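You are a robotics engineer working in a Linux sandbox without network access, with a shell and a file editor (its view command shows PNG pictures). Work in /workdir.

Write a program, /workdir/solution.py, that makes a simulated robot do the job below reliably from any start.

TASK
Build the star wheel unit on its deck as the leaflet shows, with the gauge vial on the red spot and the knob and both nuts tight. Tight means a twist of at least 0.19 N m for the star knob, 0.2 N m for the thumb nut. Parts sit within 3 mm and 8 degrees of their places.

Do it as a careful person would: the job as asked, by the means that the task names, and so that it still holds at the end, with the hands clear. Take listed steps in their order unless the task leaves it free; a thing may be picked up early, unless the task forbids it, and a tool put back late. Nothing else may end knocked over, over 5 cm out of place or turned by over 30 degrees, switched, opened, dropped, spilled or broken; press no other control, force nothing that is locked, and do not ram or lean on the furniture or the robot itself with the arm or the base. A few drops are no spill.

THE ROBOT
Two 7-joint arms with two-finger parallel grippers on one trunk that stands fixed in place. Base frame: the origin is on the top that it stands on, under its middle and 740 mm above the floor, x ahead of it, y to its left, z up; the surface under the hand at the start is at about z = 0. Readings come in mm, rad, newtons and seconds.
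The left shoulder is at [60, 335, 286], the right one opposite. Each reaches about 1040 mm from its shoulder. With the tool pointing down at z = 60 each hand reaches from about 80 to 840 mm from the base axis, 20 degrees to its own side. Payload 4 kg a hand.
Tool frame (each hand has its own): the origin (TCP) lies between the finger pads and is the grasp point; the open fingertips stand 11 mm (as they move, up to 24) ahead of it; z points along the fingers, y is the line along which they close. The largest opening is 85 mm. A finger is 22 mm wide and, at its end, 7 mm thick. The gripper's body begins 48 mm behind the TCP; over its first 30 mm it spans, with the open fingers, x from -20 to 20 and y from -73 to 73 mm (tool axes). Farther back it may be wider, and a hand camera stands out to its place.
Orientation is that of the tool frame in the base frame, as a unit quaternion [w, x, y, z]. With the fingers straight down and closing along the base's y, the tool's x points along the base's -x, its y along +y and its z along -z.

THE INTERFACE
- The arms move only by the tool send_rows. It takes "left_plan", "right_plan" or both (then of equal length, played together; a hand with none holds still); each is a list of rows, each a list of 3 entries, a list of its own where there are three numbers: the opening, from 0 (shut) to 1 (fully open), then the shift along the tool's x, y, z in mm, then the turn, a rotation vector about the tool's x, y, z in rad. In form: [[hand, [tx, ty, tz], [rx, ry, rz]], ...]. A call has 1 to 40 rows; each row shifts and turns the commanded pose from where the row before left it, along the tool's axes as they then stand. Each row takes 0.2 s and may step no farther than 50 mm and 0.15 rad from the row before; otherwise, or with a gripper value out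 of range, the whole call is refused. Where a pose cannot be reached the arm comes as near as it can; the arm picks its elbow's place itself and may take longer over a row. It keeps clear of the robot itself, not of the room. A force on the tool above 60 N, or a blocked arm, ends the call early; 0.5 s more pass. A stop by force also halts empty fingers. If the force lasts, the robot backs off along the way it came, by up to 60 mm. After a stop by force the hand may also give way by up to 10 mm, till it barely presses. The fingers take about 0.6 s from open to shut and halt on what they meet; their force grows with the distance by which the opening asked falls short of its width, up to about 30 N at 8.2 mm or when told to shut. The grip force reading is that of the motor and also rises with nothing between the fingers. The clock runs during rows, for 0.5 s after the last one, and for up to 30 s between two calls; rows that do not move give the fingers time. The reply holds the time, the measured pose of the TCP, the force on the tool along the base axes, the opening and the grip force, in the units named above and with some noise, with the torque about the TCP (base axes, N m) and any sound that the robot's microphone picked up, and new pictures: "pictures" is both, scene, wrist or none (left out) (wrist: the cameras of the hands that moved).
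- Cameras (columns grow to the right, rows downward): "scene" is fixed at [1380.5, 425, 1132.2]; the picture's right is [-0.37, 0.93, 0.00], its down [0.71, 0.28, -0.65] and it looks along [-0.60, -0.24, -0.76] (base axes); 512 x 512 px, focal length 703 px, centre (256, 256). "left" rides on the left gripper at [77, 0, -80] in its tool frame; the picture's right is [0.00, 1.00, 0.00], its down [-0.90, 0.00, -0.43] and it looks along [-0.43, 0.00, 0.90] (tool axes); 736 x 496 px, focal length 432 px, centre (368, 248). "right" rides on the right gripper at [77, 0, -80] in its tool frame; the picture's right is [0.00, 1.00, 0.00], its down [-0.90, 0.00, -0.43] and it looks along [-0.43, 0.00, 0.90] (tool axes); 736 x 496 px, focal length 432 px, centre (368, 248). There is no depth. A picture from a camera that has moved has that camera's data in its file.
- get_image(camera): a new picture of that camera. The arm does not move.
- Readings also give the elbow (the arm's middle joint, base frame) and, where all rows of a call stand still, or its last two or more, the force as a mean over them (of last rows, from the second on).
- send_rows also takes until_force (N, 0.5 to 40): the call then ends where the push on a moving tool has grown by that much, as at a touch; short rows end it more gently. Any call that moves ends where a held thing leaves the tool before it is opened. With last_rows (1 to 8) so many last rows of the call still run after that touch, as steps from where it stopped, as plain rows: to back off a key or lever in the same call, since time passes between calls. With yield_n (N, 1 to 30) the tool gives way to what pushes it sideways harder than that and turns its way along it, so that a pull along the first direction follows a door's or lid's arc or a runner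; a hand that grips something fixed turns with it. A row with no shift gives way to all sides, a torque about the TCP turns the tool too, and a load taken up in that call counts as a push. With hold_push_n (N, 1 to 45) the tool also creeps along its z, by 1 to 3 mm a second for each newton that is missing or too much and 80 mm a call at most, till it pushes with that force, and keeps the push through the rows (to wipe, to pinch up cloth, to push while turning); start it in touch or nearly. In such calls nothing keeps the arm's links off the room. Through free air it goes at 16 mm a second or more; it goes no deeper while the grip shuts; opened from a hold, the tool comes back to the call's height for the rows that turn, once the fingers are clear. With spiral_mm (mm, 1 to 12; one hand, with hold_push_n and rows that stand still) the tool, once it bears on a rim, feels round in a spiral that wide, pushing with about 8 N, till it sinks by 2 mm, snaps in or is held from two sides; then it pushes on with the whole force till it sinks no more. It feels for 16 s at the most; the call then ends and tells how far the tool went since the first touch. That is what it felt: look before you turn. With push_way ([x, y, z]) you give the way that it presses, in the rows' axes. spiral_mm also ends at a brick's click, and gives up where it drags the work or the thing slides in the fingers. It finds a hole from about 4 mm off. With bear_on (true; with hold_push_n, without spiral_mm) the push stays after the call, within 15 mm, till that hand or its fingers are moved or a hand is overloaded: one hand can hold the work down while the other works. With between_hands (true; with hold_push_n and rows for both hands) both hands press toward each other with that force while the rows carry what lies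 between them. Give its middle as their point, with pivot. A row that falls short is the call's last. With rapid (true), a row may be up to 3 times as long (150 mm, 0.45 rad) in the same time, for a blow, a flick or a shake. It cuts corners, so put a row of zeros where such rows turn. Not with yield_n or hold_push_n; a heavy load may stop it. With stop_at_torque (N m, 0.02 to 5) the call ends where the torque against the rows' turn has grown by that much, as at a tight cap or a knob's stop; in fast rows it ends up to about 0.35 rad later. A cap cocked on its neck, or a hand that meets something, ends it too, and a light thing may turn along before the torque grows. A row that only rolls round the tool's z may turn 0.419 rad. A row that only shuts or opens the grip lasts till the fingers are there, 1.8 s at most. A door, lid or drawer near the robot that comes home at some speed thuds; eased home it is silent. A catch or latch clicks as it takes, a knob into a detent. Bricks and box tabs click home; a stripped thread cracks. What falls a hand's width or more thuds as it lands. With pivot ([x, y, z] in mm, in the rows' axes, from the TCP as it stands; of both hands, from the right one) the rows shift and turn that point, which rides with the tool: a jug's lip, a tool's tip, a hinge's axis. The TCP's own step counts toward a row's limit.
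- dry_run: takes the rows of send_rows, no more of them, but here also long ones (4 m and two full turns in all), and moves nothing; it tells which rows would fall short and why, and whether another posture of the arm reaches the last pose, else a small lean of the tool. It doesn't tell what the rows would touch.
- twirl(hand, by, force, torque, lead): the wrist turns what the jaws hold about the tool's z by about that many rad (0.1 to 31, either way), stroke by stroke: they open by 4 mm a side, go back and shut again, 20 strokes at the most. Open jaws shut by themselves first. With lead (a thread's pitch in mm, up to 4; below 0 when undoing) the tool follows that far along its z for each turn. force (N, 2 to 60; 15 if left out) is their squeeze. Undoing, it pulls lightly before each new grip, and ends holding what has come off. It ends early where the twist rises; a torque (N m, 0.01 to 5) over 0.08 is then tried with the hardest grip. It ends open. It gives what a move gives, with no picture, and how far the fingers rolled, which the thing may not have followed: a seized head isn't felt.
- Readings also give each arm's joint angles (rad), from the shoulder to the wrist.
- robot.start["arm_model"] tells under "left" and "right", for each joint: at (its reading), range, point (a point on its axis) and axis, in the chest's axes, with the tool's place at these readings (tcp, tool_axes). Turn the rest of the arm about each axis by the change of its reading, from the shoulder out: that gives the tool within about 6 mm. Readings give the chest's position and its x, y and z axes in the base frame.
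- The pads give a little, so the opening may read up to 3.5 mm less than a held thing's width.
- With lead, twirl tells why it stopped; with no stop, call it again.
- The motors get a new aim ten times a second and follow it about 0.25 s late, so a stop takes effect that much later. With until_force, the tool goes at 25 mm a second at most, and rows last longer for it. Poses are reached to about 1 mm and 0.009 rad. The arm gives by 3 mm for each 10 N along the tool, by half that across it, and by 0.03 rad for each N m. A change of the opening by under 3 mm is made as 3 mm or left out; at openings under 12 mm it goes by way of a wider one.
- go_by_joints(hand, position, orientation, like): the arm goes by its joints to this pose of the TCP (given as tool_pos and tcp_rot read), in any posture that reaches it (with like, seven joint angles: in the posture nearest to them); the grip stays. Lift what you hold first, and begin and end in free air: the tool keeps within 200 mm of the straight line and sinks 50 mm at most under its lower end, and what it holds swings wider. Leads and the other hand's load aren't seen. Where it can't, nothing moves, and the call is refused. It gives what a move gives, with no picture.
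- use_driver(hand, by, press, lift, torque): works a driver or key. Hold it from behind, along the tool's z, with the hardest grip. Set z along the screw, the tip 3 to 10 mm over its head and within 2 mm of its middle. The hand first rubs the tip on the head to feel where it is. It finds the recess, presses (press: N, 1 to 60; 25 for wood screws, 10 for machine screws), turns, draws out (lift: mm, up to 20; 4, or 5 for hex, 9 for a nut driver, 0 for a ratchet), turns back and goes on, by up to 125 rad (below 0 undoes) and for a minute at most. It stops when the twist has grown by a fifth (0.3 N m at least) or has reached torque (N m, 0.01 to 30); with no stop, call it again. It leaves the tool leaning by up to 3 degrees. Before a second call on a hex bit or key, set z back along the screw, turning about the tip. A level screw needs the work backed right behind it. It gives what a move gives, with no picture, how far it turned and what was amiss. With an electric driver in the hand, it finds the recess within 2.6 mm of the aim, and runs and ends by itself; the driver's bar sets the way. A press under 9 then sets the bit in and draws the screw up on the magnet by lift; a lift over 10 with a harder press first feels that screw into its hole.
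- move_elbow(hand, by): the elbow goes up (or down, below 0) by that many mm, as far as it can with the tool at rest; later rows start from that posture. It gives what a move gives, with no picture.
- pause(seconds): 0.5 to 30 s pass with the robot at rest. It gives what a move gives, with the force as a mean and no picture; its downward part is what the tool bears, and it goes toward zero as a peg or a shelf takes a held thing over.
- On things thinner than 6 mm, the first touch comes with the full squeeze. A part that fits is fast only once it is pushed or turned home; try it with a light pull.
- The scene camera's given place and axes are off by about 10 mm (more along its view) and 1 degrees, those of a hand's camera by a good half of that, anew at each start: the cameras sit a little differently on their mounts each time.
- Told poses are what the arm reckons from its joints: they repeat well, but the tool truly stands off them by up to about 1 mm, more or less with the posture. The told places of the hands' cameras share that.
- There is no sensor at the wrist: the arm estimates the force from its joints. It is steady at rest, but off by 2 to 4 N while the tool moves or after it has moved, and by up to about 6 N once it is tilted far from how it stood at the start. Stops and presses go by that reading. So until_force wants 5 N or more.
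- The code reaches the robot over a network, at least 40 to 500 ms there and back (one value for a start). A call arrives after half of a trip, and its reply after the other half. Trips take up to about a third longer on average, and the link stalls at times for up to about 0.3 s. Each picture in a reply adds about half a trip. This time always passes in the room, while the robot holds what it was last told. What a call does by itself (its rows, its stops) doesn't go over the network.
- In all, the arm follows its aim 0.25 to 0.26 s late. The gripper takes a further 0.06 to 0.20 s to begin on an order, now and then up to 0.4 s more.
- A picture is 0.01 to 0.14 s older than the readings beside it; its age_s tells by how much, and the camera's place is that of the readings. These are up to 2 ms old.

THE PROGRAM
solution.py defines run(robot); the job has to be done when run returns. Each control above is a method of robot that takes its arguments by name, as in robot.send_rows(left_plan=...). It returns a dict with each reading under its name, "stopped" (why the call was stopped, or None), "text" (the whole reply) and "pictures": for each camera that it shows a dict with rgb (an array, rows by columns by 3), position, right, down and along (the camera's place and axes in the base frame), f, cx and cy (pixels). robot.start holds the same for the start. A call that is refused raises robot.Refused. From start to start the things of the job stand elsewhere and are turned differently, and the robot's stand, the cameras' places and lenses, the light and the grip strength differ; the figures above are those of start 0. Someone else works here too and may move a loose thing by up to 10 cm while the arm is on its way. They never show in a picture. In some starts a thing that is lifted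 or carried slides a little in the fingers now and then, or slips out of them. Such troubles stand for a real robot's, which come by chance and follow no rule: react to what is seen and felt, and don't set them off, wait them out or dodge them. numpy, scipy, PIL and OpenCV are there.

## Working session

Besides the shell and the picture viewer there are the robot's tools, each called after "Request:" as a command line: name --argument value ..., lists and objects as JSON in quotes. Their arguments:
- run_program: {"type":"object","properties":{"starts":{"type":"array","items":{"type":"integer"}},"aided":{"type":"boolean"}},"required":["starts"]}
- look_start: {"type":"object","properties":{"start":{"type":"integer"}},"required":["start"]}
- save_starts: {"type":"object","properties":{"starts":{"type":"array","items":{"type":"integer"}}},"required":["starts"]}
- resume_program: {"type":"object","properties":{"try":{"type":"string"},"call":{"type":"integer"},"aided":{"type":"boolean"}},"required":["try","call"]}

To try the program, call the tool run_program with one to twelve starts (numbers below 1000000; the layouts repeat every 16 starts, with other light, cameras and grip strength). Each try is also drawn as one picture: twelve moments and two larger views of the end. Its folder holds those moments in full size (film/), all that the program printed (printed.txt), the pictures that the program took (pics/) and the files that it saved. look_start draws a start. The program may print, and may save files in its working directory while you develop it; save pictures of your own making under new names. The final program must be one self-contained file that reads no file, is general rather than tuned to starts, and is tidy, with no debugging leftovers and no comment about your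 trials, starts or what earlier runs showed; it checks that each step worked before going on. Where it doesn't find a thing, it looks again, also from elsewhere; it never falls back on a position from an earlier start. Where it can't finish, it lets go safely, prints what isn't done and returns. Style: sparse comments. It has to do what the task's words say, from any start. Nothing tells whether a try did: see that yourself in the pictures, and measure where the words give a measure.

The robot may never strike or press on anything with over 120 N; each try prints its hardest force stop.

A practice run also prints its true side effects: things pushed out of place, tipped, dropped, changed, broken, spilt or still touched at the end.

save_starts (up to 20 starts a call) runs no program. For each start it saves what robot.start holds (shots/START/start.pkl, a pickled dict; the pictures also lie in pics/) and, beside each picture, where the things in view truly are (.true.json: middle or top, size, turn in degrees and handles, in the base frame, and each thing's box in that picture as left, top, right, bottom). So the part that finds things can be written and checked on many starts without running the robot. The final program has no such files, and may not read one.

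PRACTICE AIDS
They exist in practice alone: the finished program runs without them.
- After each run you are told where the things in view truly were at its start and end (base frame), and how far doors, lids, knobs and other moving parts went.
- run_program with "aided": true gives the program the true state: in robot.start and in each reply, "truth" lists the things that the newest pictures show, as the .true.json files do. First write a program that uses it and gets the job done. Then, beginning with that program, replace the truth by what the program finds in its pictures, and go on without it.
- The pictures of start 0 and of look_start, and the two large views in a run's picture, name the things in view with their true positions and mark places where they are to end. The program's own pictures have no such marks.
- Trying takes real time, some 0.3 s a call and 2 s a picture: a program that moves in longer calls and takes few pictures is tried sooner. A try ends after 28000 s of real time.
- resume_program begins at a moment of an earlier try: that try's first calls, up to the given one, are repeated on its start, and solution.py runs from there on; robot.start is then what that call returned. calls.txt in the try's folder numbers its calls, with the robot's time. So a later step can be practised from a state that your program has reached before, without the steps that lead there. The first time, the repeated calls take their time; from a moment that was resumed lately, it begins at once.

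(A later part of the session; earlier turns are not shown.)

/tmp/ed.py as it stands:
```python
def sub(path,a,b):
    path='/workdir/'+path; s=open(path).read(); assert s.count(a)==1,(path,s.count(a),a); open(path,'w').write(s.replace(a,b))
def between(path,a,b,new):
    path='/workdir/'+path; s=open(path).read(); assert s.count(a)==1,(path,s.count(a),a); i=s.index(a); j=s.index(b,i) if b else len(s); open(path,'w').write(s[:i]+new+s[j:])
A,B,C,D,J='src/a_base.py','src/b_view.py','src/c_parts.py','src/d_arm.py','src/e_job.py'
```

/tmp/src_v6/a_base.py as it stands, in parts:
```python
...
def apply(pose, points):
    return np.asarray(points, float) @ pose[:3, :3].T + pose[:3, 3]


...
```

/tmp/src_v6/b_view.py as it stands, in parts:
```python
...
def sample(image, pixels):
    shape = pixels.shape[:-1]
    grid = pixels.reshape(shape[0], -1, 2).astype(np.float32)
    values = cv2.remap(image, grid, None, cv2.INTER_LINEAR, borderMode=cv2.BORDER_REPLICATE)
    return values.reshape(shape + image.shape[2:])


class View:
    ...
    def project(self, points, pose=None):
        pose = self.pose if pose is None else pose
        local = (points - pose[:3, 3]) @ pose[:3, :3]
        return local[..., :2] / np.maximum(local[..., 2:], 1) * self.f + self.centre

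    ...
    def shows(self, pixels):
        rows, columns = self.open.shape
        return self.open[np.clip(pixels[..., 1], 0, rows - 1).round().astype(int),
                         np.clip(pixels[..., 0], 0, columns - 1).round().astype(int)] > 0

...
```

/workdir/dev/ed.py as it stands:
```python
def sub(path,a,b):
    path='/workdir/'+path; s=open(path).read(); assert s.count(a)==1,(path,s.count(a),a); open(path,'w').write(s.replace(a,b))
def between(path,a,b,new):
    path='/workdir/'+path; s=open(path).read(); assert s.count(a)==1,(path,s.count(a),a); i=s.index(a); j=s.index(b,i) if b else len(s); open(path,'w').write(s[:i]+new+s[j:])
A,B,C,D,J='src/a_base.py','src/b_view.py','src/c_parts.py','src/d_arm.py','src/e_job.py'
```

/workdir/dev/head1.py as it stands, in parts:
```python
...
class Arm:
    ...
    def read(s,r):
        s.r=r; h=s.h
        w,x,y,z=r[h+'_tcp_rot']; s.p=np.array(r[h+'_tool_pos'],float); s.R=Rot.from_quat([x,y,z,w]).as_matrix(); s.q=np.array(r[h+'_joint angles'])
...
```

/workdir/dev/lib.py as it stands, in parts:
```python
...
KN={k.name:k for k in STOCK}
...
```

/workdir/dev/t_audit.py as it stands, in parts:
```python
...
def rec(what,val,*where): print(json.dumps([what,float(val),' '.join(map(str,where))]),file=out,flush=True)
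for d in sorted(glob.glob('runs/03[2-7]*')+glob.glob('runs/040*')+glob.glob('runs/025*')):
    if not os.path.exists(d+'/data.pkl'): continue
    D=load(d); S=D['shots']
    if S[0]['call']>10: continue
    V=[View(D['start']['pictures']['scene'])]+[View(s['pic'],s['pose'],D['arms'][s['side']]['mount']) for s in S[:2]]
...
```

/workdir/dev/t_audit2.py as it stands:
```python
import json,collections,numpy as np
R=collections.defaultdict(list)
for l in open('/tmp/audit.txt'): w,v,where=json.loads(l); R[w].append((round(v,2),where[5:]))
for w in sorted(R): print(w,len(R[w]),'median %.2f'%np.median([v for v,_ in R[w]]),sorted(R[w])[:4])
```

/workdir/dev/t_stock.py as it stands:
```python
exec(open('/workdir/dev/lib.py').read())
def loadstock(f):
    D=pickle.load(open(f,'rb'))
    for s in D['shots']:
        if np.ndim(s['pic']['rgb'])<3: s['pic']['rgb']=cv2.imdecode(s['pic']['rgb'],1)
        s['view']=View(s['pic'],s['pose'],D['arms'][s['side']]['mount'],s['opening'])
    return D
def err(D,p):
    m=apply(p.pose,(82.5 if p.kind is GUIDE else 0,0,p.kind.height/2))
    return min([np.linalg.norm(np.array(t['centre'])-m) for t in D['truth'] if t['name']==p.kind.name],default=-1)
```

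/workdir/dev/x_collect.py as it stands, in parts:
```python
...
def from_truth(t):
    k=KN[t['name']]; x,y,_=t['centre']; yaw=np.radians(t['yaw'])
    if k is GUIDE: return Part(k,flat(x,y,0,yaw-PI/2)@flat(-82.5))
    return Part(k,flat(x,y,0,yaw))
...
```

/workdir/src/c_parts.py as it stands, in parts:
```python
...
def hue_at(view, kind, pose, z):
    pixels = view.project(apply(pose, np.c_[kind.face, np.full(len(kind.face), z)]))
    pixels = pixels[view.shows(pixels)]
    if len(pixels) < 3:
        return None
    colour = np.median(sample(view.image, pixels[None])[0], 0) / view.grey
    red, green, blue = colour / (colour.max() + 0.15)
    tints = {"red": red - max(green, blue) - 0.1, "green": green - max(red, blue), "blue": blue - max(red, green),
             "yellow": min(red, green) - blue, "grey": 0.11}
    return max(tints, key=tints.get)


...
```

```bash
cd /workdir && grep -E "#(8[0-9]|9[0-9]|22[0-9]|23[01]) " runs/033_start104/log.txt | cut -c1-200 | head -30; cat > dev/t_hue.py <<'EOF'
exec(open('/workdir/dev/t_stock.py').read())
import collections
R=collections.defaultdict(list); raw=collections.defaultdict(list)
for f in sorted(glob.glob('/tmp/stock/*.pkl')):
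    D=loadstock(f)
    for s in D['shots']:
        v=s['view']
        for t in s['truth'] or []:
            if t['name'] not in KN: continue
            p=from_truth(t); kind=p.kind; z=kind.layers[0][2]
            pixels=v.project(apply(p.pose,np.c_[kind.face,np.full(len(kind.face),z)]))
            if not v.shows(pixels).all(): continue
            colour=np.median(sample(v.image,pixels[None])[0],0)/v.grey
            red,green,blue=colour/(colour.max()+.15)
            tt={"red": red - max(green, blue) - 0.1, "green": green - max(red, blue), "blue": blue - max(red, green), "yellow": min(red, green) - blue, "grey": 0.11}
            o=max((k for k in tt if k!=kind.hue),key=tt.get)
            R[kind.name].append((round(float(tt[kind.hue]-tt[o]),2),o,f[11:-4],s['call'])); raw[kind.name].append((red,green,blue))
for k in R: print(k,len(R[k]),np.percentile([r[0] for r in R[k]],[1,5,50]),np.median(raw[k],0),sorted(R[k])[:3])
EOF
python3 dev/t_hue.py
```

```text
 214.0 #81      === DROPPED bronze collar row 18 of 22
 215.3 #82    travel !! the bronze collar slipped out of the fingers
 243.2 #94    confirm !! the bronze collar is not on its seat
 243.2 #94  place !! the bronze collar is not on its seat
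 243.2 #94  seek: bronze collar [350.59  49.17   5.  ] 0  TRUE [352.0, 49.0, 75.0] yaw 175.0 tilt 24
 466.5 #220    travel !! the steel sleeve slipped out of the fingers
 495.6 #231    confirm !! the steel sleeve is not on its seat
 495.6 #231  place !! the steel sleeve is not on its seat
 495.6 #231  seek: steel sleeve [274.58 -22.32  11.  ] 0  TRUE [307.0, -139.0, 11.0] yaw 16.0 tilt 0
bronze collar 166 [0.12 0.18 0.21] [0.93 0.68 0.31] [(0.02, 'grey', '035_start121', 101), (0.11, 'grey', '027_start73', 99), (0.12, 'grey', '035_start121', 99)]
clamp disc 150 [0.03 0.05 0.09] [0.91 0.86 0.84] [(0.03, 'yellow', '036_start126', 58), (0.03, 'yellow', '036_start127', 48), (0.03, 'yellow', '037_start126', 58)]
steel sleeve 351 [0.03 0.06 0.09] [0.92 0.86 0.84] [(0.02, 'yellow', '035_start120', 46), (0.02, 'yellow', '035_start120', 46), (0.02, 'yellow', '035_start120', 50)]
star knob 147 [0.08 0.08 0.09] [0.81 0.76 0.75] [(0.07, 'yellow', '040_start139', 72), (0.08, 'yellow', '027_start66', 64), (0.08, 'yellow', '027_start77', 86)]
thumb nut 320 [0.03 0.05 0.09] [0.92 0.87 0.84] [(0.02, 'yellow', '035_start120', 46), (0.02, 'yellow', '036_start129', 71), (0.02, 'yellow', '037_start129', 71)]
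black spacer 154 [0.07 0.08 0.1 ] [0.78 0.75 0.73] [(0.07, 'yellow', '027_start77', 68), (0.07, 'yellow', '029_start77', 66), (0.07, 'yellow', '030_start77', 68)]
curved guide 97 [0.11 0.13 0.17] [0.42 0.9  0.61] [(0.11, 'grey', '027_start73', 107), (0.11, 'grey', '035_start121', 109), (0.12, 'grey', '035_start125', 103)]
white star wheel 93 [0.02 0.03 0.05] [0.94 0.86 0.8 ] [(0.02, 'yellow', '025_start65', 87), (0.02, 'yellow', '037_start129', 85), (0.02, 'yellow', '040_start139', 81)]
red gauge vial 151 [0.42 0.5  0.52] [0.9  0.16 0.17] [(0.42, 'grey', '036_start131', 96), (0.42, 'grey', '037_start131', 96), (0.43, 'grey', '025_start63', 65)]
blue star wheel 153 [0.22 0.25 0.3 ] [0.3  0.5  0.91] [(0.2, 'grey', '029_start68', 91), (0.2, 'grey', '030_start68', 93), (0.23, 'grey', '027_start73', 86)]
```

```bash
cd /workdir && python3 - <<'EOF'
exec(open('/workdir/dev/ed.py').read())
sub(C,'''    tints = {"red": red - max(green, blue) - 0.1, "green": green - max(red, blue), "blue": blue - max(red, green),
             "yellow": min(red, green) - blue, "grey": 0.11}
''','''    tints = {"red": red - max(green, blue) - 0.3, "green": green - max(red, blue) - 0.08,
             "blue": blue - max(red, green) - 0.16, "yellow": min(red, green) - blue - 0.15, "grey": 0}
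''')
import re
new='''{"red": red - max(green, blue) - 0.3, "green": green - max(red, blue) - 0.08, "blue": blue - max(red, green) - 0.16, "yellow": min(red, green) - blue - 0.15, "grey": 0}'''
for f in ('dev/t_hue.py','dev/t_audit.py'):
    s=open('/workdir/'+f).read(); s=re.sub(r'\{"red": red.*0\.11\}',new,s)
    s=s.replace("if S[0]['call']>10: continue","if S[0]['call']>10 or not any('take_stock' in s['tag'] for s in S): continue").replace("glob.glob('runs/03[2-7]*')+glob.glob('runs/040*')+glob.glob('runs/025*')","glob.glob('runs/03[5-7]*')+glob.glob('runs/040*')")
    open('/workdir/'+f,'w').write(s)
EOF
python3 dev/t_hue.py; timeout 500 python3 dev/t_audit.py;  python3 dev/t_audit2.py
```

```text
bronze collar 166 [0.08 0.17 0.21] [0.93 0.68 0.31] [(-0.02, 'grey', '035_start121', 101), (0.07, 'grey', '027_start73', 99), (0.08, 'grey', '035_start121', 99)]
clamp disc 150 [0.07 0.08 0.12] [0.91 0.86 0.84] [(0.07, 'yellow', '036_start126', 58), (0.07, 'yellow', '036_start127', 48), (0.07, 'yellow', '037_start126', 58)]
steel sleeve 351 [0.07 0.09 0.12] [0.92 0.86 0.84] [(0.06, 'yellow', '035_start120', 46), (0.06, 'yellow', '035_start120', 46), (0.06, 'yellow', '035_start120', 50)]
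star knob 147 [0.1  0.11 0.13] [0.81 0.76 0.75] [(0.1, 'green', '025_start65', 101), (0.1, 'green', '036_start129', 99), (0.1, 'green', '036_start130', 58)]
thumb nut 320 [0.07 0.09 0.12] [0.92 0.87 0.84] [(0.06, 'yellow', '035_start120', 46), (0.06, 'yellow', '036_start129', 71), (0.06, 'yellow', '037_start129', 71)]
black spacer 154 [0.1  0.1  0.12] [0.78 0.75 0.73] [(0.09, 'green', '032_start100', 123), (0.1, 'green', '025_start63', 77), (0.1, 'green', '027_start68', 82)]
curved guide 97 [0.14 0.16 0.2 ] [0.42 0.9  0.61] [(0.14, 'grey', '027_start73', 107), (0.14, 'grey', '035_start121', 109), (0.15, 'grey', '035_start125', 103)]
white star wheel 93 [0.06 0.07 0.09] [0.94 0.86 0.8 ] [(0.06, 'yellow', '025_start65', 87), (0.06, 'yellow', '037_start129', 85), (0.06, 'yellow', '040_start139', 81)]
red gauge vial 151 [0.34 0.41 0.43] [0.9  0.16 0.17] [(0.33, 'grey', '036_start131', 96), (0.33, 'grey', '037_start131', 96), (0.34, 'grey', '025_start63', 65)]
blue star wheel 153 [0.17 0.2  0.25] [0.3  0.5  0.91] [(0.15, 'grey', '029_start68', 91), (0.15, 'grey', '030_start68', 93), (0.18, 'grey', '027_start73', 86)]
calib 36 median 0.89 [(0.74, '036_start128 left'), (0.76, '036_start131 right'), (0.82, '037_start127 left'), (0.83, '036_start131 left')]
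calib sightings 36 median 7.00 [(6.0, '035_start120 left'), (6.0, '036_start127 left'), (6.0, '037_start127 left'), (7.0, '035_start120 right')]
close black spacer 28 median 0.48 [(0.39, '036_start127 176'), (0.41, '036_start127 181'), (0.43, '035_start123 148'), (0.44, '035_start125 177')]
close blue star wheel 36 median 0.51 [(0.38, '036_start131 307'), (0.38, '036_start131 312'), (0.42, '035_start125 196'), (0.42, '035_start125 201')]
close bronze collar 32 median 0.50 [(0.39, '036_start130 92'), (0.4, '036_start130 87'), (0.42, '036_start128 89'), (0.44, '036_start128 94')]
close clamp disc 24 median 0.52 [(0.44, '036_start129 754'), (0.46, '036_start129 759'), (0.48, '036_start130 757'), (0.49, '036_start128 800')]
close curved guide 28 median 0.54 [(0.46, '036_start129 532'), (0.49, '036_start129 537'), (0.49, '036_start131 593'), (0.49, '036_start131 596')]
close red gauge vial 33 median 0.35 [(-0.4, '037_start129 155'), (0.25, '040_start139 464'), (0.25, '040_start142 500'), (0.26, '040_start139 469')]
close star knob 27 median 0.46 [(0.31, '036_start131 938'), (0.32, '036_start131 943'), (0.35, '035_start122 532'), (0.35, '035_start122 536')]
close steel sleeve 94 median 0.42 [(0.35, '037_start127 199'), (0.35, '037_start127 223'), (0.37, '036_start127 259'), (0.37, '037_start127 194')]
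close thumb nut 68 median 0.50 [(0.25, '037_start127 265'), (0.26, '037_start127 260'), (0.37, '035_start120 268'), (0.37, '036_start129 626')]
close white star wheel 32 median 0.53 [(0.41, '035_start125 144'), (0.45, '036_start129 156'), (0.46, '036_start131 181'), (0.48, '036_start128 151')]
deck 18 median 0.98 [(0.91, '035_start120'), (0.94, '036_start131'), (0.94, '037_start131'), (0.97, '035_start122')]
hue black spacer 28 median 0.12 [(0.09, '036_start127 181 green'), (0.1, '036_start129 190 green'), (0.11, '035_start121 176 yellow'), (0.11, '036_start127 176 green')]
hue blue star wheel 36 median 0.20 [(0.13, '036_start131 307 grey'), (0.13, '036_start131 312 grey'), (0.14, '035_start125 201 grey'), (0.14, '036_start128 209 grey')]
hue bronze collar 32 median 0.20 [(0.16, '036_start127 64 grey'), (0.16, '036_start127 69 grey'), (0.17, '035_start122 118 grey'), (0.18, '035_start122 113 grey')]
hue clamp disc 24 median 0.12 [(0.06, '040_start139 501 yellow'), (0.06, '040_start139 506 yellow'), (0.09, '035_start122 503 yellow'), (0.1, '035_start122 508 yellow')]
hue curved guide 28 median 0.12 [(0.07, '036_start129 469 grey'), (0.07, '036_start129 508 grey'), (0.08, '035_start121 291 grey'), (0.08, '036_start129 464 grey')]
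hue red gauge vial 32 median 0.43 [(0.32, '036_start128 768 grey'), (0.35, '036_start128 763 grey'), (0.41, '035_start125 486 grey'), (0.41, '035_start125 490 grey')]
hue star knob 27 median 0.12 [(0.1, '035_start121 530 green'), (0.1, '035_start122 558 green'), (0.11, '035_start120 474 yellow'), (0.11, '035_start121 533 green')]
hue steel sleeve 94 median 0.12 [(0.06, '040_start139 233 yellow'), (0.06, '040_start139 238 yellow'), (0.07, '036_start126 256 yellow'), (0.07, '036_start126 261 yellow')]
hue thumb nut 68 median 0.12 [(0.05, '040_start139 376 yellow'), (0.06, '037_start129 377 yellow'), (0.06, '037_start129 380 yellow'), (0.06, '040_start139 371 yellow')]
hue white star wheel 32 median 0.08 [(0.03, '036_start128 151 yellow'), (0.04, '036_start128 146 yellow'), (0.06, '036_start129 156 yellow'), (0.06, '036_start129 159 yellow')]
leaflet 18 median 0.86 [(0.71, '035_start121'), (0.74, '036_start127'), (0.74, '037_start127'), (0.81, '036_start130')]
seat black spacer 14 median 0.35 [(0.32, '035_start121 199'), (0.32, '036_start126 197'), (0.32, '036_start130 185'), (0.34, '035_start120 148')]
seat blue star wheel 14 median 0.45 [(0.28, '036_start131 333'), (0.35, '036_start129 268'), (0.37, '036_start127 232'), (0.42, '036_start130 220')]
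seat bronze collar 14 median 0.38 [(0.25, '036_start127 89'), (0.29, '035_start124 117'), (0.31, '036_start131 174'), (0.32, '036_start126 140')]
seat clamp disc 12 median 0.30 [(0.2, '035_start125 540'), (0.27, '036_start128 823'), (0.28, '036_start130 780'), (0.3, '035_start120 464')]
seat curved guide 12 median 0.33 [(0.12, '036_start130 579'), (0.19, '036_start131 619'), (0.21, '035_start120 263'), (0.21, '036_start128 347')]
seat red gauge vial 12 median 0.18 [(0.09, '035_start120 439'), (0.13, '035_start121 495'), (0.15, '036_start128 798'), (0.16, '036_start131 901')]
seat star knob 60 median 0.30 [(0.03, '035_start122 613'), (0.06, '035_start122 597'), (0.09, '035_start121 582'), (0.1, '035_start120 522')]
seat steel sleeve 29 median 0.24 [(-0.34, '036_start131 377'), (-0.28, '036_start131 388'), (-0.2, '036_start131 382'), (0.18, '036_start129 296')]
seat thumb nut 167 median 0.34 [(0.23, '035_start120 292'), (0.23, '036_start129 620'), (0.24, '035_start120 308'), (0.24, '035_start125 455')]
seat white star wheel 14 median 0.43 [(0.34, '035_start122 167'), (0.36, '036_start131 204'), (0.37, '040_start142 173'), (0.38, '035_start125 171')]
```

```bash
cd /workdir; ls; wc -l src/*.py; cat dev/build.sh; ls runs | tail -12
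```

```text
dev
pics
runs
shots
solution.py
src
start0
  289 src/a_base.py
  261 src/b_view.py
  322 src/c_parts.py
  572 src/d_arm.py
  556 src/e_job.py
 2000 total
#!/bin/bash
cd /workdir; cat src/[a-z]_*.py "$@" > solution.py
040_start139
040_start142
041_start144
041_start145
041_start146
041_start147
041_start148
041_start152
042_start146
043_start146
044_start146
045_start146
```

```bash
cd /workdir; cat src/a_base.py src/b_view.py
```

```text
"""Builds the star wheel unit on its deck, in the order of the leaflet.

Lengths are in mm and angles in rad. Poses are 4 x 4 matrices in the base frame.
"""
from contextlib import suppress
from dataclasses import dataclass, replace
from itertools import permutations

import cv2
import numpy as np
from scipy.optimize import least_squares
from scipy.spatial.transform import Rotation

PI = np.pi
UP = np.array([0.0, 0.0, 1.0])


class Trouble(Exception):
    """A step that could not be done."""


# ---------------------------------------------------------------- geometry

def wrap(angle, period=2 * PI):
    return (angle + period / 2) % period - period / 2


def rot_z(angle):
    c, s = np.cos(angle), np.sin(angle)
    return np.array([[c, -s, 0], [s, c, 0], [0, 0, 1.0]])


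def rot_y(angle):
    c, s = np.cos(angle), np.sin(angle)
    return np.array([[c, 0, s], [0, 1.0, 0], [-s, 0, c]])


def frame(position=(0, 0, 0), rotation=np.eye(3)):
    pose = np.eye(4)
    pose[:3, :3], pose[:3, 3] = rotation, position
    return pose


def flat(x=0.0, y=0.0, z=0.0, yaw=0.0):
    return frame((x, y, z), rot_z(yaw))


def twist(six):
    return frame(six[:3], Rotation.from_rotvec(six[3:]).as_matrix())


def inverse(pose):
    return frame(-pose[:3, 3] @ pose[:3, :3], pose[:3, :3].T)


def apply(pose, points):
    return np.asarray(points, float) @ pose[:3, :3].T + pose[:3, 3]


def shifted(pose, by):
    return frame(pose[:3, 3] + by, pose[:3, :3])


def yaw_of(pose):
    return np.arctan2(pose[1, 0] - pose[0, 1], pose[0, 0] + pose[1, 1])


def lean_of(pose):
    return np.arccos(np.clip(pose[2, 2], -1, 1))


def apart(a, b):
    return np.hypot(*(a[:2, 3] - b[:2, 3]))


def aim(heading, tilt):
    """Tool axes with the camera toward heading and the fingers leaning that way by tilt."""
    return rot_z(heading) @ rot_y(-tilt) @ np.diag([1.0, -1.0, -1.0])


def heading_and_tilt(pose):
    heading = np.arctan2(pose[0, 1], -pose[1, 1])
    return heading, np.arctan2(pose[:3, 2] @ rot_z(heading)[:, 0], -pose[2, 2])


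def polar(radius, angle):
    return np.stack([radius * np.cos(angle), radius * np.sin(angle)], -1)


# ---------------------------------------------------------------- the parts

def arc(radius, start=0.0, end=2 * PI, count=48, centre=(0, 0), sign=1):
    """A piece of outline, as rows of x, y and the outward normal."""
    angles = start + (np.arange(count) + 0.5) / count * (end - start)
    return np.c_[polar(radius, angles) + centre, polar(sign, angles)]


def segment(a, b, count):
    a, b = np.array(a, float), np.array(b, float)
    normal = (b - a)[::-1] * (1, -1) / np.linalg.norm(b - a)
    return np.c_[a + np.linspace(0.08, 0.92, count)[:, None] * (b - a), np.tile(normal, (count, 1))]


def rectangle(x0, x1, y0, y1, count):
    corners = [(x0, y0), (x1, y0), (x1, y1), (x0, y1)]
    return np.vstack([segment(corners[i - 1], corners[i], count) for i in range(4)])


def star_outline():
    pieces = []
    for a in np.arange(8) * PI / 4:
        pieces += [arc(66, a + 0.27, a + PI / 4 - 0.27, 5),
                   arc(15.65, a + PI - 1.45, a + PI + 1.45, 11, polar(64, a), -1)]
    return np.vstack(pieces)


def guide_outline():
    return np.vstack([arc(120, -0.93, 0.93, 44), arc(79.7, -0.92, 0.92, 32, sign=-1),
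                      segment(polar(120, 0.979), polar(80, 0.979), 8),
                      segment(polar(80, -0.979), polar(120, -0.979), 8)])


def knob_outline():
    angles = np.arange(70) * 2 * PI / 70
    points = polar(20.7 + 1.9 * np.cos(7 * angles), angles)
    normals = (np.roll(points, -1, 0) - np.roll(points, 1, 0))[:, ::-1] * (1, -1)
    return np.c_[points, normals / np.linalg.norm(normals, axis=1, keepdims=True)]


# The deck's frame lies on its top at the shaft, with x toward the red spot.
DECK_TOP = 12.0
SPOT = np.array([64.0, 0.0])
STUDS = polar(104.0, np.radians([44.0, -44.0]))
SHAFT_TOP, STUD_TOP = 88.0, 46.0
DECK_BOX = (-84.4, 134.1, -124.2, 124.2)
DECK_EDGES = rectangle(*DECK_BOX, 30)
SPOT_EDGES = arc(15.25, count=60, centre=SPOT)
LABEL_EDGES = rectangle(-82.1, -65.85, 25.0, 95.05, 10)

# The leaflet's frame lies at the middle of its foot, with x toward the deck.
LEAFLET_HALF, LEAFLET_RUN, LEAFLET_TOP, LEAFLET_DEPTH = 212.0, 154.0, 265.0, 195.0


@dataclass(eq=False)
class Kind:
    name: str
    height: float
    layers: list        # (top outline, bottom, top, how much wider below), the most telling one first
    holes: list         # outlines in the top face
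    solids: list        # upright cylinders (x, y, radius, bottom, top)
    face: np.ndarray    # points on the top of the first layer
    width: float        # between the fingers
    grip_z: float       # height of the fingertips
    grip_x: float = 0
    hue: str = "grey"
    period: float = 0   # turn that repeats the outline; 0 for a round part
    pitch: float = 0    # of its thread
    bore: float = 0     # radius of the hole underneath
    sure: float = 0.7   # score from which a sighting is believed
    leans: tuple = ()   # in which it can come to rest, other than upright

    @property
    def size(self):
        return max(self.width, self.height)

    @property
    def squat(self):
        return self.height <= self.width / 2


def circle(radius):
    return arc(radius, count=16)[:, :2]


def ring_kind(name, radius, bore, height, grip_z, **more):
    return Kind(name, height, [(arc(radius - 0.2), 0.7, height, 0.1)], [arc(bore + 0.05, count=24, sign=-1)],
                [(0, 0, radius, 0, height)], circle((radius + bore + 1) / 2), 2 * radius, grip_z,
                bore=bore, leans=(PI / 2,), **more)


def wheel_kind(name, hue):
    teeth = [(*polar(55, a), 12.5, 0, 10) for a in (np.arange(8) + 0.5) * PI / 4]
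    return Kind(name, 22, [(star_outline(), 0, 10, 0), (arc(21.85), 10, 22, 0.1)],
                [rectangle(-8.3, 8.3, -8.3, 8.3, 6) * (1, 1, -1, -1)],
                [(0, 0, 49, 0, 10), (0, 0, 22, 10, 22), *teeth], circle(41), 44, 12, hue=hue, period=PI / 4)


COLLAR = ring_kind("bronze collar", 21, 10.75, 10, 1.8, hue="yellow")
SPACER = ring_kind("black spacer", 19, 10.75, 14, 2.5, sure=0.6)
DISC = ring_kind("clamp disc", 21, 5.25, 10, 1.8)
SLEEVE = ring_kind("steel sleeve", 10, 5.25, 22, 6, sure=0.8)
WHITE = wheel_kind("white star wheel", "grey")
BLUE = wheel_kind("blue star wheel", "blue")
GUIDE = Kind("curved guide", 12, [(guide_outline(), 0, 12, 0)],
             [arc(5.1, count=16, centre=stud, sign=-1) for stud in STUDS],
             [(*polar(100, a), 21, 0, 12) for a in np.linspace(-0.85, 0.85, 13)],
             arc(100, -0.65, 0.65, 16)[:, :2], 40.5, 2, grip_x=99.6, hue="green", period=2 * PI)
NUT = Kind("thumb nut", 26, [(arc(11.35), 14.5, 26, 1.1), (arc(8, count=24), 0.3, 14, 0)], [],
           [(0, 0, 12.3, 14.5, 26), (0, 0, 7.7, 0, 14.5)], circle(6), 24.5, 13, pitch=1.25, bore=4.6,
           leans=(1.26, PI / 2, PI))
KNOB = Kind("star knob", 28, [(knob_outline(), 15, 28, 0.7), (arc(10, count=24), 0.3, 14, 0)], [],
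            [(0, 0, 23, 14, 28), (0, 0, 11, 0, 14)], circle(11), 45, 13, period=2 * PI / 7, pitch=1.5, bore=5.6,
            sure=0.64, leans=(0.95, PI / 2, PI))
VIAL = Kind("red gauge vial", 77, [(arc(9.5, count=56), 65, 77, 0.4), (arc(15), 0.3, 57, 0)], [],
            [(0, 0, 15, 0, 60), (0, 0, 10, 60, 77)], circle(5), 20, 65, hue="red", leans=(PI / 2,))
STOCK = {BLUE: 1, WHITE: 1, GUIDE: 1, VIAL: 1, COLLAR: 1, KNOB: 1, DISC: 1, SPACER: 1, SLEEVE: 2, NUT: 2}


@dataclass(eq=False)
class Part:
    kind: Kind
    pose: np.ndarray
    score: float = 0
    fitted: bool = False
    lost: bool = False
    tight: bool = False
    doubts: int = 0     # how often an unsure sighting has been taken for it

    @property
    def upright(self):
        return lean_of(self.pose) <= 0.6

    @property
    def lying(self):
        return 0.6 < lean_of(self.pose) < 2.6

    @property
    def axis_heading(self):
        return np.arctan2(self.pose[1, 2], self.pose[0, 2])

    @property
    def middle(self):
        return apply(self.pose, (self.kind.grip_x, 0, self.kind.height / 2))

    @property
    def pinch(self):
        """The middle of what the fingers take hold of."""
        return apply(self.pose, (self.kind.grip_x, 0, (self.kind.grip_z + self.kind.height) / 2))

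    @property
    def grip_point(self):
        """The point under the pinch, level with the part's lowest point."""
        return np.r_[self.pinch[:2], self.cylinders()[:, 3].min()]

    def lose(self, near, how):
        """Marks the part to be looked for round that place, and gives the trouble to raise."""
        self.pose = flat(*near[:2]) @ flat(-self.kind.grip_x)
        self.fitted, self.lost = False, True
        return Trouble("the %s %s" % (self.kind.name, how))

    def cylinders(self):
        """Upright cylinders round the part."""
        x, y, radius, bottom, top = np.array(self.kind.solids, float).T
        middles, half = apply(self.pose, np.c_[x, y, (bottom + top) / 2]), (top - bottom) / 2
        slant = np.hypot(*self.pose[:2, 2])
        reach = half * abs(self.pose[2, 2]) + radius * slant
        return np.c_[middles[:, :2], np.hypot(radius, half * slant), middles[:, 2] - reach, middles[:, 2] + reach]


def resting(kind, lean, spin):
    """The pose of a part that rests on the x-y plane with its middle over the origin, leaning toward x."""
    part = Part(kind, frame(rotation=rot_y(lean) @ rot_z(spin)))
    return shifted(part.pose, -np.r_[part.middle[:2], part.grip_point[2]])


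# ---------------------------------------------------------------- the hand's shape

def tip_ahead(opening):
    """How far the fingertips stand ahead of the TCP."""
    return np.sqrt(57.15 ** 2 - (opening / 2 - 5) ** 2) - 32.5


def hand_spheres(opening):
    """Rows of x, y, z and radius in the tool's frame; the first 24 are the pads."""
    tip, half = tip_ahead(opening), opening / 2
    pad = [(x, half + 3.5, tip - back, 3.5) for x in (-7.5, 0, 7.5) for back in (3.5, 13, 24, 35)]
    finger = [(0, half + 6.5, tip - back, 6.5) for back in (18, 27, 36)]
    finger += [(x, half + out, tip - 51, 9) for x in (-7, 7) for out in (3, 14, 26)]
    for k in (0.33, 0.66, 1):
        z = tip - 53 + k * (-29 - tip)
        finger += [(0, half + 26 + k * (36 - half), z, 10)]
        finger += [(x, half + 3 + k * (10 - half), z, 7) for x in (-12, 12)]
    body = [(x, y, -60, 10) for x in (-8, 8) for y in (-12, 0, 12)]
    body += [(0, -22, -84, 22), (0, 22, -84, 22), (0, 0, -128, 42), (0, 0, -170, 42), (0, 0, -215, 45),
             (0, 0, -260, 48), (0, 0, -310, 55), (82, 0, -103, 24), (50, 0, -120, 12), (62, -24, -160, 27),
             (62, 24, -160, 27), (-44, 0, -98, 19), (-44, 0, -115, 19)]
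    mirror = (1, -1, 1, 1)
    return np.vstack([pad, np.multiply(pad, mirror), finger, np.multiply(finger, mirror), body])


# ---------------------------------------------------------------- pictures

def camera_pose(picture):
    u, _, v = np.linalg.svd(np.array([picture["right"], picture["down"], picture["along"]]).T)
    return frame(picture["position"], u @ v)


def sample(image, pixels):
    shape = pixels.shape[:-1]
    grid = pixels.reshape(shape[0], -1, 2).astype(np.float32)
    values = cv2.remap(image, grid, None, cv2.INTER_LINEAR, borderMode=cv2.BORDER_REPLICATE)
    return values.reshape(shape + image.shape[2:])


class View:
    def __init__(self, picture, tool=None, mount=None, opening=85.0):
        self.image = cv2.GaussianBlur(np.asarray(picture["rgb"], np.float32), (0, 0), 0.6)
        self.f = picture["f"]
        self.centre = np.array([picture["cx"], picture["cy"]]) - 0.5
        self.pose = camera_pose(picture) if tool is None else tool @ mount
        self.tool, self.opening = tool, opening
        self.open = np.ones(self.image.shape[:2], np.uint8)
        self.unmask()
        self.grey = np.maximum(np.median(self.image[::4, ::4][self.open[::4, ::4] > 0], 0), 5)

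    @property
    def eye(self):
        return self.pose[:3, 3]

    def unmask(self):
        """Marks all as open to view but the border and the fingers."""
        self.open[:] = 0
        self.fields = {}
        self.open[3:-3, 3:-3] = 1
        if self.tool is not None:
            tip, half = tip_ahead(self.opening), self.opening / 2
            for side in (-1, 1):
                for wide, inner, outer, front, back in ((11, 0, 7, 2, 44), (8, 5, 13, 10, 49), (17, -10, 36, 40, 64)):
                    box = [(x, side * (half + y), tip - z) for x in (-wide, wide)
                           for y in (inner, outer) for z in (front, back)]
                    self.hide(apply(self.tool, box), 4)

    def hide(self, points, border=0):
        ahead = (points - self.eye) @ self.pose[:3, 2]
        points = points + np.clip(25 - ahead, 0, None)[:, None] * self.pose[:3, 2]
        hull = cv2.convexHull(self.project(points).round().astype(np.int32))
        cv2.fillConvexPoly(self.open, hull, 0)
        self.fields = {}
        if border:
            cv2.polylines(self.open, [hull], True, 0, 2 * border)

    def project(self, points, pose=None):
        pose = self.pose if pose is None else pose
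        local = (points - pose[:3, 3]) @ pose[:3, :3]
        return local[..., :2] / np.maximum(local[..., 2:], 1) * self.f + self.centre

    def on_plane(self, pixels, z):
        rays = np.c_[(np.atleast_2d(pixels) - self.centre) / self.f, np.ones(np.size(pixels) // 2)]
        rays = rays @ self.pose[:3, :3].T
        return self.eye + rays * (z - self.eye[2]) / np.minimum(rays[:, 2:], -1e-3)

    def shows(self, pixels):
        rows, columns = self.open.shape
        return self.open[np.clip(pixels[..., 1], 0, rows - 1).round().astype(int),
                         np.clip(pixels[..., 0], 0, columns - 1).round().astype(int)] > 0

    def shrink_for(self, point, size):
        """How many times to shrink the picture for pixels of about that size at point."""
        return max(1, round(size * self.f / np.linalg.norm(point - self.eye)))

    def directions(self, shrink):
        if shrink not in self.fields:
            image, valid = (cv2.resize(layer, None, fx=1 / shrink, fy=1 / shrink, interpolation=cv2.INTER_AREA)
                            for layer in (self.image, self.open))
            self.fields[shrink] = direction_field(image, valid)
        return self.fields[shrink]

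    def plan(self, pose, half, step):
        """The picture as laid onto the x-y plane of pose, and where it is valid."""
        count = int(half / step)
        to_camera = inverse(self.pose) @ pose @ flat(-count * step, -count * step)
        lens = np.array([[self.f, 0, self.centre[0]], [0, self.f, self.centre[1]], [0, 0, 1]])
        warp = lens @ (to_camera[:3, [0, 1, 3]] * (step, step, 1))
        size, flags = (2 * count + 1,) * 2, cv2.WARP_INVERSE_MAP
        image = self.image
        shrink = step * self.f / max(np.linalg.norm(pose[:3, 3] - self.eye), 50)
        if shrink > 1.4:
            image = cv2.GaussianBlur(image, (0, 0), 0.4 * shrink)
        image = cv2.warpPerspective(image, warp, size, flags=flags | cv2.INTER_LINEAR, borderMode=cv2.BORDER_REPLICATE)
        valid = cv2.warpPerspective(self.open, warp, size, flags=flags | cv2.INTER_NEAREST)
        index = np.arange(size[0])
        valid[warp[2, 0] * index + warp[2, 1] * index[:, None] + warp[2, 2] < 20] = 0
        return image, valid


def direction_field(image, valid):
    """The edges' directions as doubled angles, of length near 1 at any clear edge."""
    image = cv2.GaussianBlur(np.sqrt(image + 10), (0, 0), 0.6)
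    gx, gy = cv2.Sobel(image, -1, 1, 0), cv2.Sobel(image, -1, 0, 1)
    total = np.ones((1, 3), np.float32)
    xx, yy, xy = (cv2.transform(a * b, total) for a, b in ((gx, gx), (gy, gy), (gx, gy)))
    grain = np.median((xx + yy)[valid > 0]) if valid.any() else 1.0
    scale = valid / (xx + yy + np.clip(4 * grain, 0.4, 3.0))
    return ((xx - yy) * scale).astype(np.float32), (2 * xy * scale).astype(np.float32)


def match_outline(directions, outline, step, yaws):
    """For each place in a plan, the best agreement with the outline and the yaw that gives it."""
    best = np.full(directions[0].shape, -1, np.float32)
    best_yaw = np.zeros_like(best)
    half = int(np.hypot(*outline[:, :2].T).max() / step) + 2
    for yaw in yaws:
        turn = rot_z(yaw)[:2, :2]
        cells = (outline[:, :2] @ turn.T / step).round().astype(int) + half
        angles = 2 * (np.arctan2(outline[:, 3], outline[:, 2]) + yaw)
        score = 0
        for part, weights in zip(directions, (np.cos(angles), np.sin(angles))):
            kernel = np.zeros((2 * half + 1,) * 2, np.float32)
            np.add.at(kernel, (cells[:, 1], cells[:, 0]), weights / len(outline))
            score = score + cv2.filter2D(part, -1, kernel, borderType=cv2.BORDER_CONSTANT)
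        best_yaw[score > best] = yaw
        best = np.maximum(best, score)
    return best, best_yaw


def best_matches(view, plane, half, step, outline, yaws, count=1, least=0.0, spacing=8):
    """Poses in the plane where the picture shows the outline, the best first, with their scores."""
    margin = np.hypot(*outline[:, :2].T).max()
    image, valid = view.plan(plane, half + margin, step)
    if not valid.any():
        return []
    left, top, columns, rows = cv2.boundingRect(valid)
    shown = np.s_[top:top + rows, left:left + columns]
    score, yaw = np.zeros((2, *valid.shape), np.float32)
    score[shown], yaw[shown] = match_outline(direction_field(image[shown], valid[shown]), outline, step, yaws)
    middle, inner = len(score) // 2, int(half / step)
    window = (slice(middle - inner, middle + inner + 1),) * 2
    score, yaw = score[window].copy(), yaw[window]
    found = []
    while len(found) < count and score.max() > least:
        row, column = np.unravel_index(score.argmax(), score.shape)
        place = flat((column - inner) * step, (row - inner) * step, 0, float(yaw[row, column]))
        found.append((plane @ place, float(score.max())))
        cv2.circle(score, (int(column), int(row)), int(spacing / step), -1, -1)
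    return found


def level_edges(outline, z):
    """Rows of a point and the edge's direction there."""
    zero = np.zeros(len(outline))
    return np.c_[outline[:, :2], zero + z, -outline[:, 3], outline[:, 2], zero]


def find_edges(view, pose, edges, reach):
    """Where the picture has an edge across each model edge: pixels, normals and weights."""
    points = apply(pose, edges[:, :3])
    pixels = view.project(points)
    along = view.project(points + edges[:, 3:] @ pose[:3, :3].T * 0.1) - pixels
    along /= np.linalg.norm(along, axis=1, keepdims=True) + 1e-9
    across = along[:, ::-1] * (1, -1)
    steps = np.arange(-reach - 1.5, reach + 1.51, 0.25)
    line = pixels[:, None] + steps[:, None] * across[:, None]
    profile = np.sqrt(sum(sample(view.image, line + k * along[:, None]) for k in (-1, 0, 1)) / 3 + 10)
    slope = np.linalg.norm(profile[:, 6:] - profile[:, :-6], axis=2)
    steps = steps[3:-3]
    peaks = (slope >= np.roll(slope, 1, 1)) & (slope >= np.roll(slope, -1, 1)) & (np.abs(steps) <= reach)
    rated = slope * peaks * (1 - 0.5 * (steps / reach) ** 2)
    index = rated.argmax(1)
    strength = (slope * peaks)[np.arange(len(edges)), index]
    near = np.clip(slope - 0.7 * strength[:, None], 0, None) * (np.abs(steps - steps[index, None]) < 0.8)
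    found = pixels + across * ((near * steps).sum(1) / (near.sum(1) + 1e-9))[:, None]
    seen = view.shows(pixels) & view.shows(found)
    return found, across, seen * np.clip((strength - 0.15) / 0.5, 0, 1), seen


def blobs(mask, least_area):
    _, _, stats, centres = cv2.connectedComponentsWithStats(mask.astype(np.uint8))
    return [(centre, area) for centre, area in zip(centres[1:], stats[1:, cv2.CC_STAT_AREA]) if area >= least_area]


def redness(colours):
    return (colours[..., 0] - colours[..., 1:].max(-1)) / (colours.max(-1) + 0.2)


# ---------------------------------------------------------------- deck, leaflet and cameras

def find_deck(view, near=None):
    """The deck's pose from its red spot and its outline, with a score."""
    best = None, 0.0
    outline = DECK_EDGES - (*SPOT, 0, 0)
    for pixel, area in blobs((redness(view.image / view.grey) > 0.18) & (view.open > 0), 40):
        spot = view.on_plane(pixel, DECK_TOP)[0]
        size = area * (np.linalg.norm(spot - view.eye) / view.f) ** 2
        if not 250 < size < 1200 or near is not None and np.linalg.norm(spot - apply(near, (*SPOT, 0))) > 50:
            continue
        yaws = np.arange(0, 2 * PI, 0.02) if near is None else yaw_of(near) + np.arange(-0.06, 0.061, 0.01)
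        for pose, score in best_matches(view, flat(*spot), 6, 3.0, outline, yaws):
            if score > best[1]:
                best = flat(*spot, yaw_of(pose)) @ flat(*-SPOT), score
    return best


def find_leaflet(views, deck):
    """The leaflet's pose from the outline of its bright, leaning face, with a score."""
    across, up = np.linspace(-0.95, 0.95, 24) * LEAFLET_HALF, np.linspace(0.03, 0.97, 14)
    slope = np.array([-LEAFLET_RUN, 0, LEAFLET_TOP])
    rim = np.vstack([np.c_[0 * across, across, 0 * across]] +
                    [up[:, None] * slope + (0, side * LEAFLET_HALF, 0) for side in (-1, 1)])
    inward = np.vstack([np.tile(slope / np.linalg.norm(slope), (24, 1))] +
                       [np.tile((0, -side, 0), (14, 1)) for side in (-1, 1)])
    best = None, 0.0
    for view in views:
        light = cv2.GaussianBlur(np.log(view.image.mean(2) + 10), (0, 0), 1.0)
        places = np.mgrid[-380:-90:4, -300:301:6, 0:1].reshape(3, -1).T
        for yaw in np.arange(-0.15, 0.151, 0.025):
            rims = (places[:, None] + (rim + k * inward) @ rot_z(yaw).T - DECK_TOP * UP for k in (5, -5))
            inner, outer = (view.project(apply(deck, points)) for points in rims)
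            step = np.clip(sample(light, inner) - sample(light, outer), -0.2, 0.35)
            score = (step * view.shows(outer) * view.shows(inner)).mean(1) / 0.35
            if score.max() > best[1]:
                best = deck @ flat(*places[score.argmax(), :2], -DECK_TOP, yaw), score.max()
    return best


def calibrate(told_mount, views, sightings):
    """The camera's true seat on its hand and the deck's pose, from views of the deck."""
    edges = np.vstack([level_edges(DECK_EDGES, -0.95), level_edges(SPOT_EDGES, 0), level_edges(LABEL_EDGES, 0)])
    corners = np.array([(*SPOT, 0), (0, 60, 0), (0, -60, 0)])
    first = sightings[0][1]

    def unpack(x):
        return told_mount @ twist(x[:6] * (1, 1, 1, 0.005, 0.005, 0.005)), first @ flat(*x[6:9], x[9] * 0.005)

    def solve(errors, x):
        def total(x):
            priors = np.r_[x[:6] / 15, (unpack(x)[1][2, 3] - DECK_TOP) / 1.5]
            return np.r_[errors(*unpack(x)), priors]
        return least_squares(total, x, loss="soft_l1", f_scale=0.4).x

    marks = [(view, view.project(apply(pose, corners))) for view, pose in sightings]
    x = solve(lambda mount, deck: np.concatenate([
        ((view.project(apply(deck, corners), view.tool @ mount) - pixels) * ((1,), (0.3,), (0.3,))).ravel()
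        for view, pixels in marks]), np.zeros(10))
    for reach in (7, 4, 2.5, 2):
        mount, deck = unpack(x)
        found = []
        for view in views:
            view.pose = view.tool @ mount
            view.unmask()
            found.append((view, *find_edges(view, deck, edges, reach)))

        def errors(mount, deck):
            points = apply(deck, edges[:, :3])
            return np.concatenate([((view.project(points, view.tool @ mount) - pixels) * across).sum(1) * weight
                                   for view, pixels, across, weight, _ in found])
        x = solve(errors, x)
    clear = np.concatenate([item[3] for item in found]) > 0.5
    agreeing = np.abs(errors(*unpack(x))[clear]) < 0.8
    return *unpack(x), agreeing.sum() / max(sum(item[4].sum() for item in found), 300)
```

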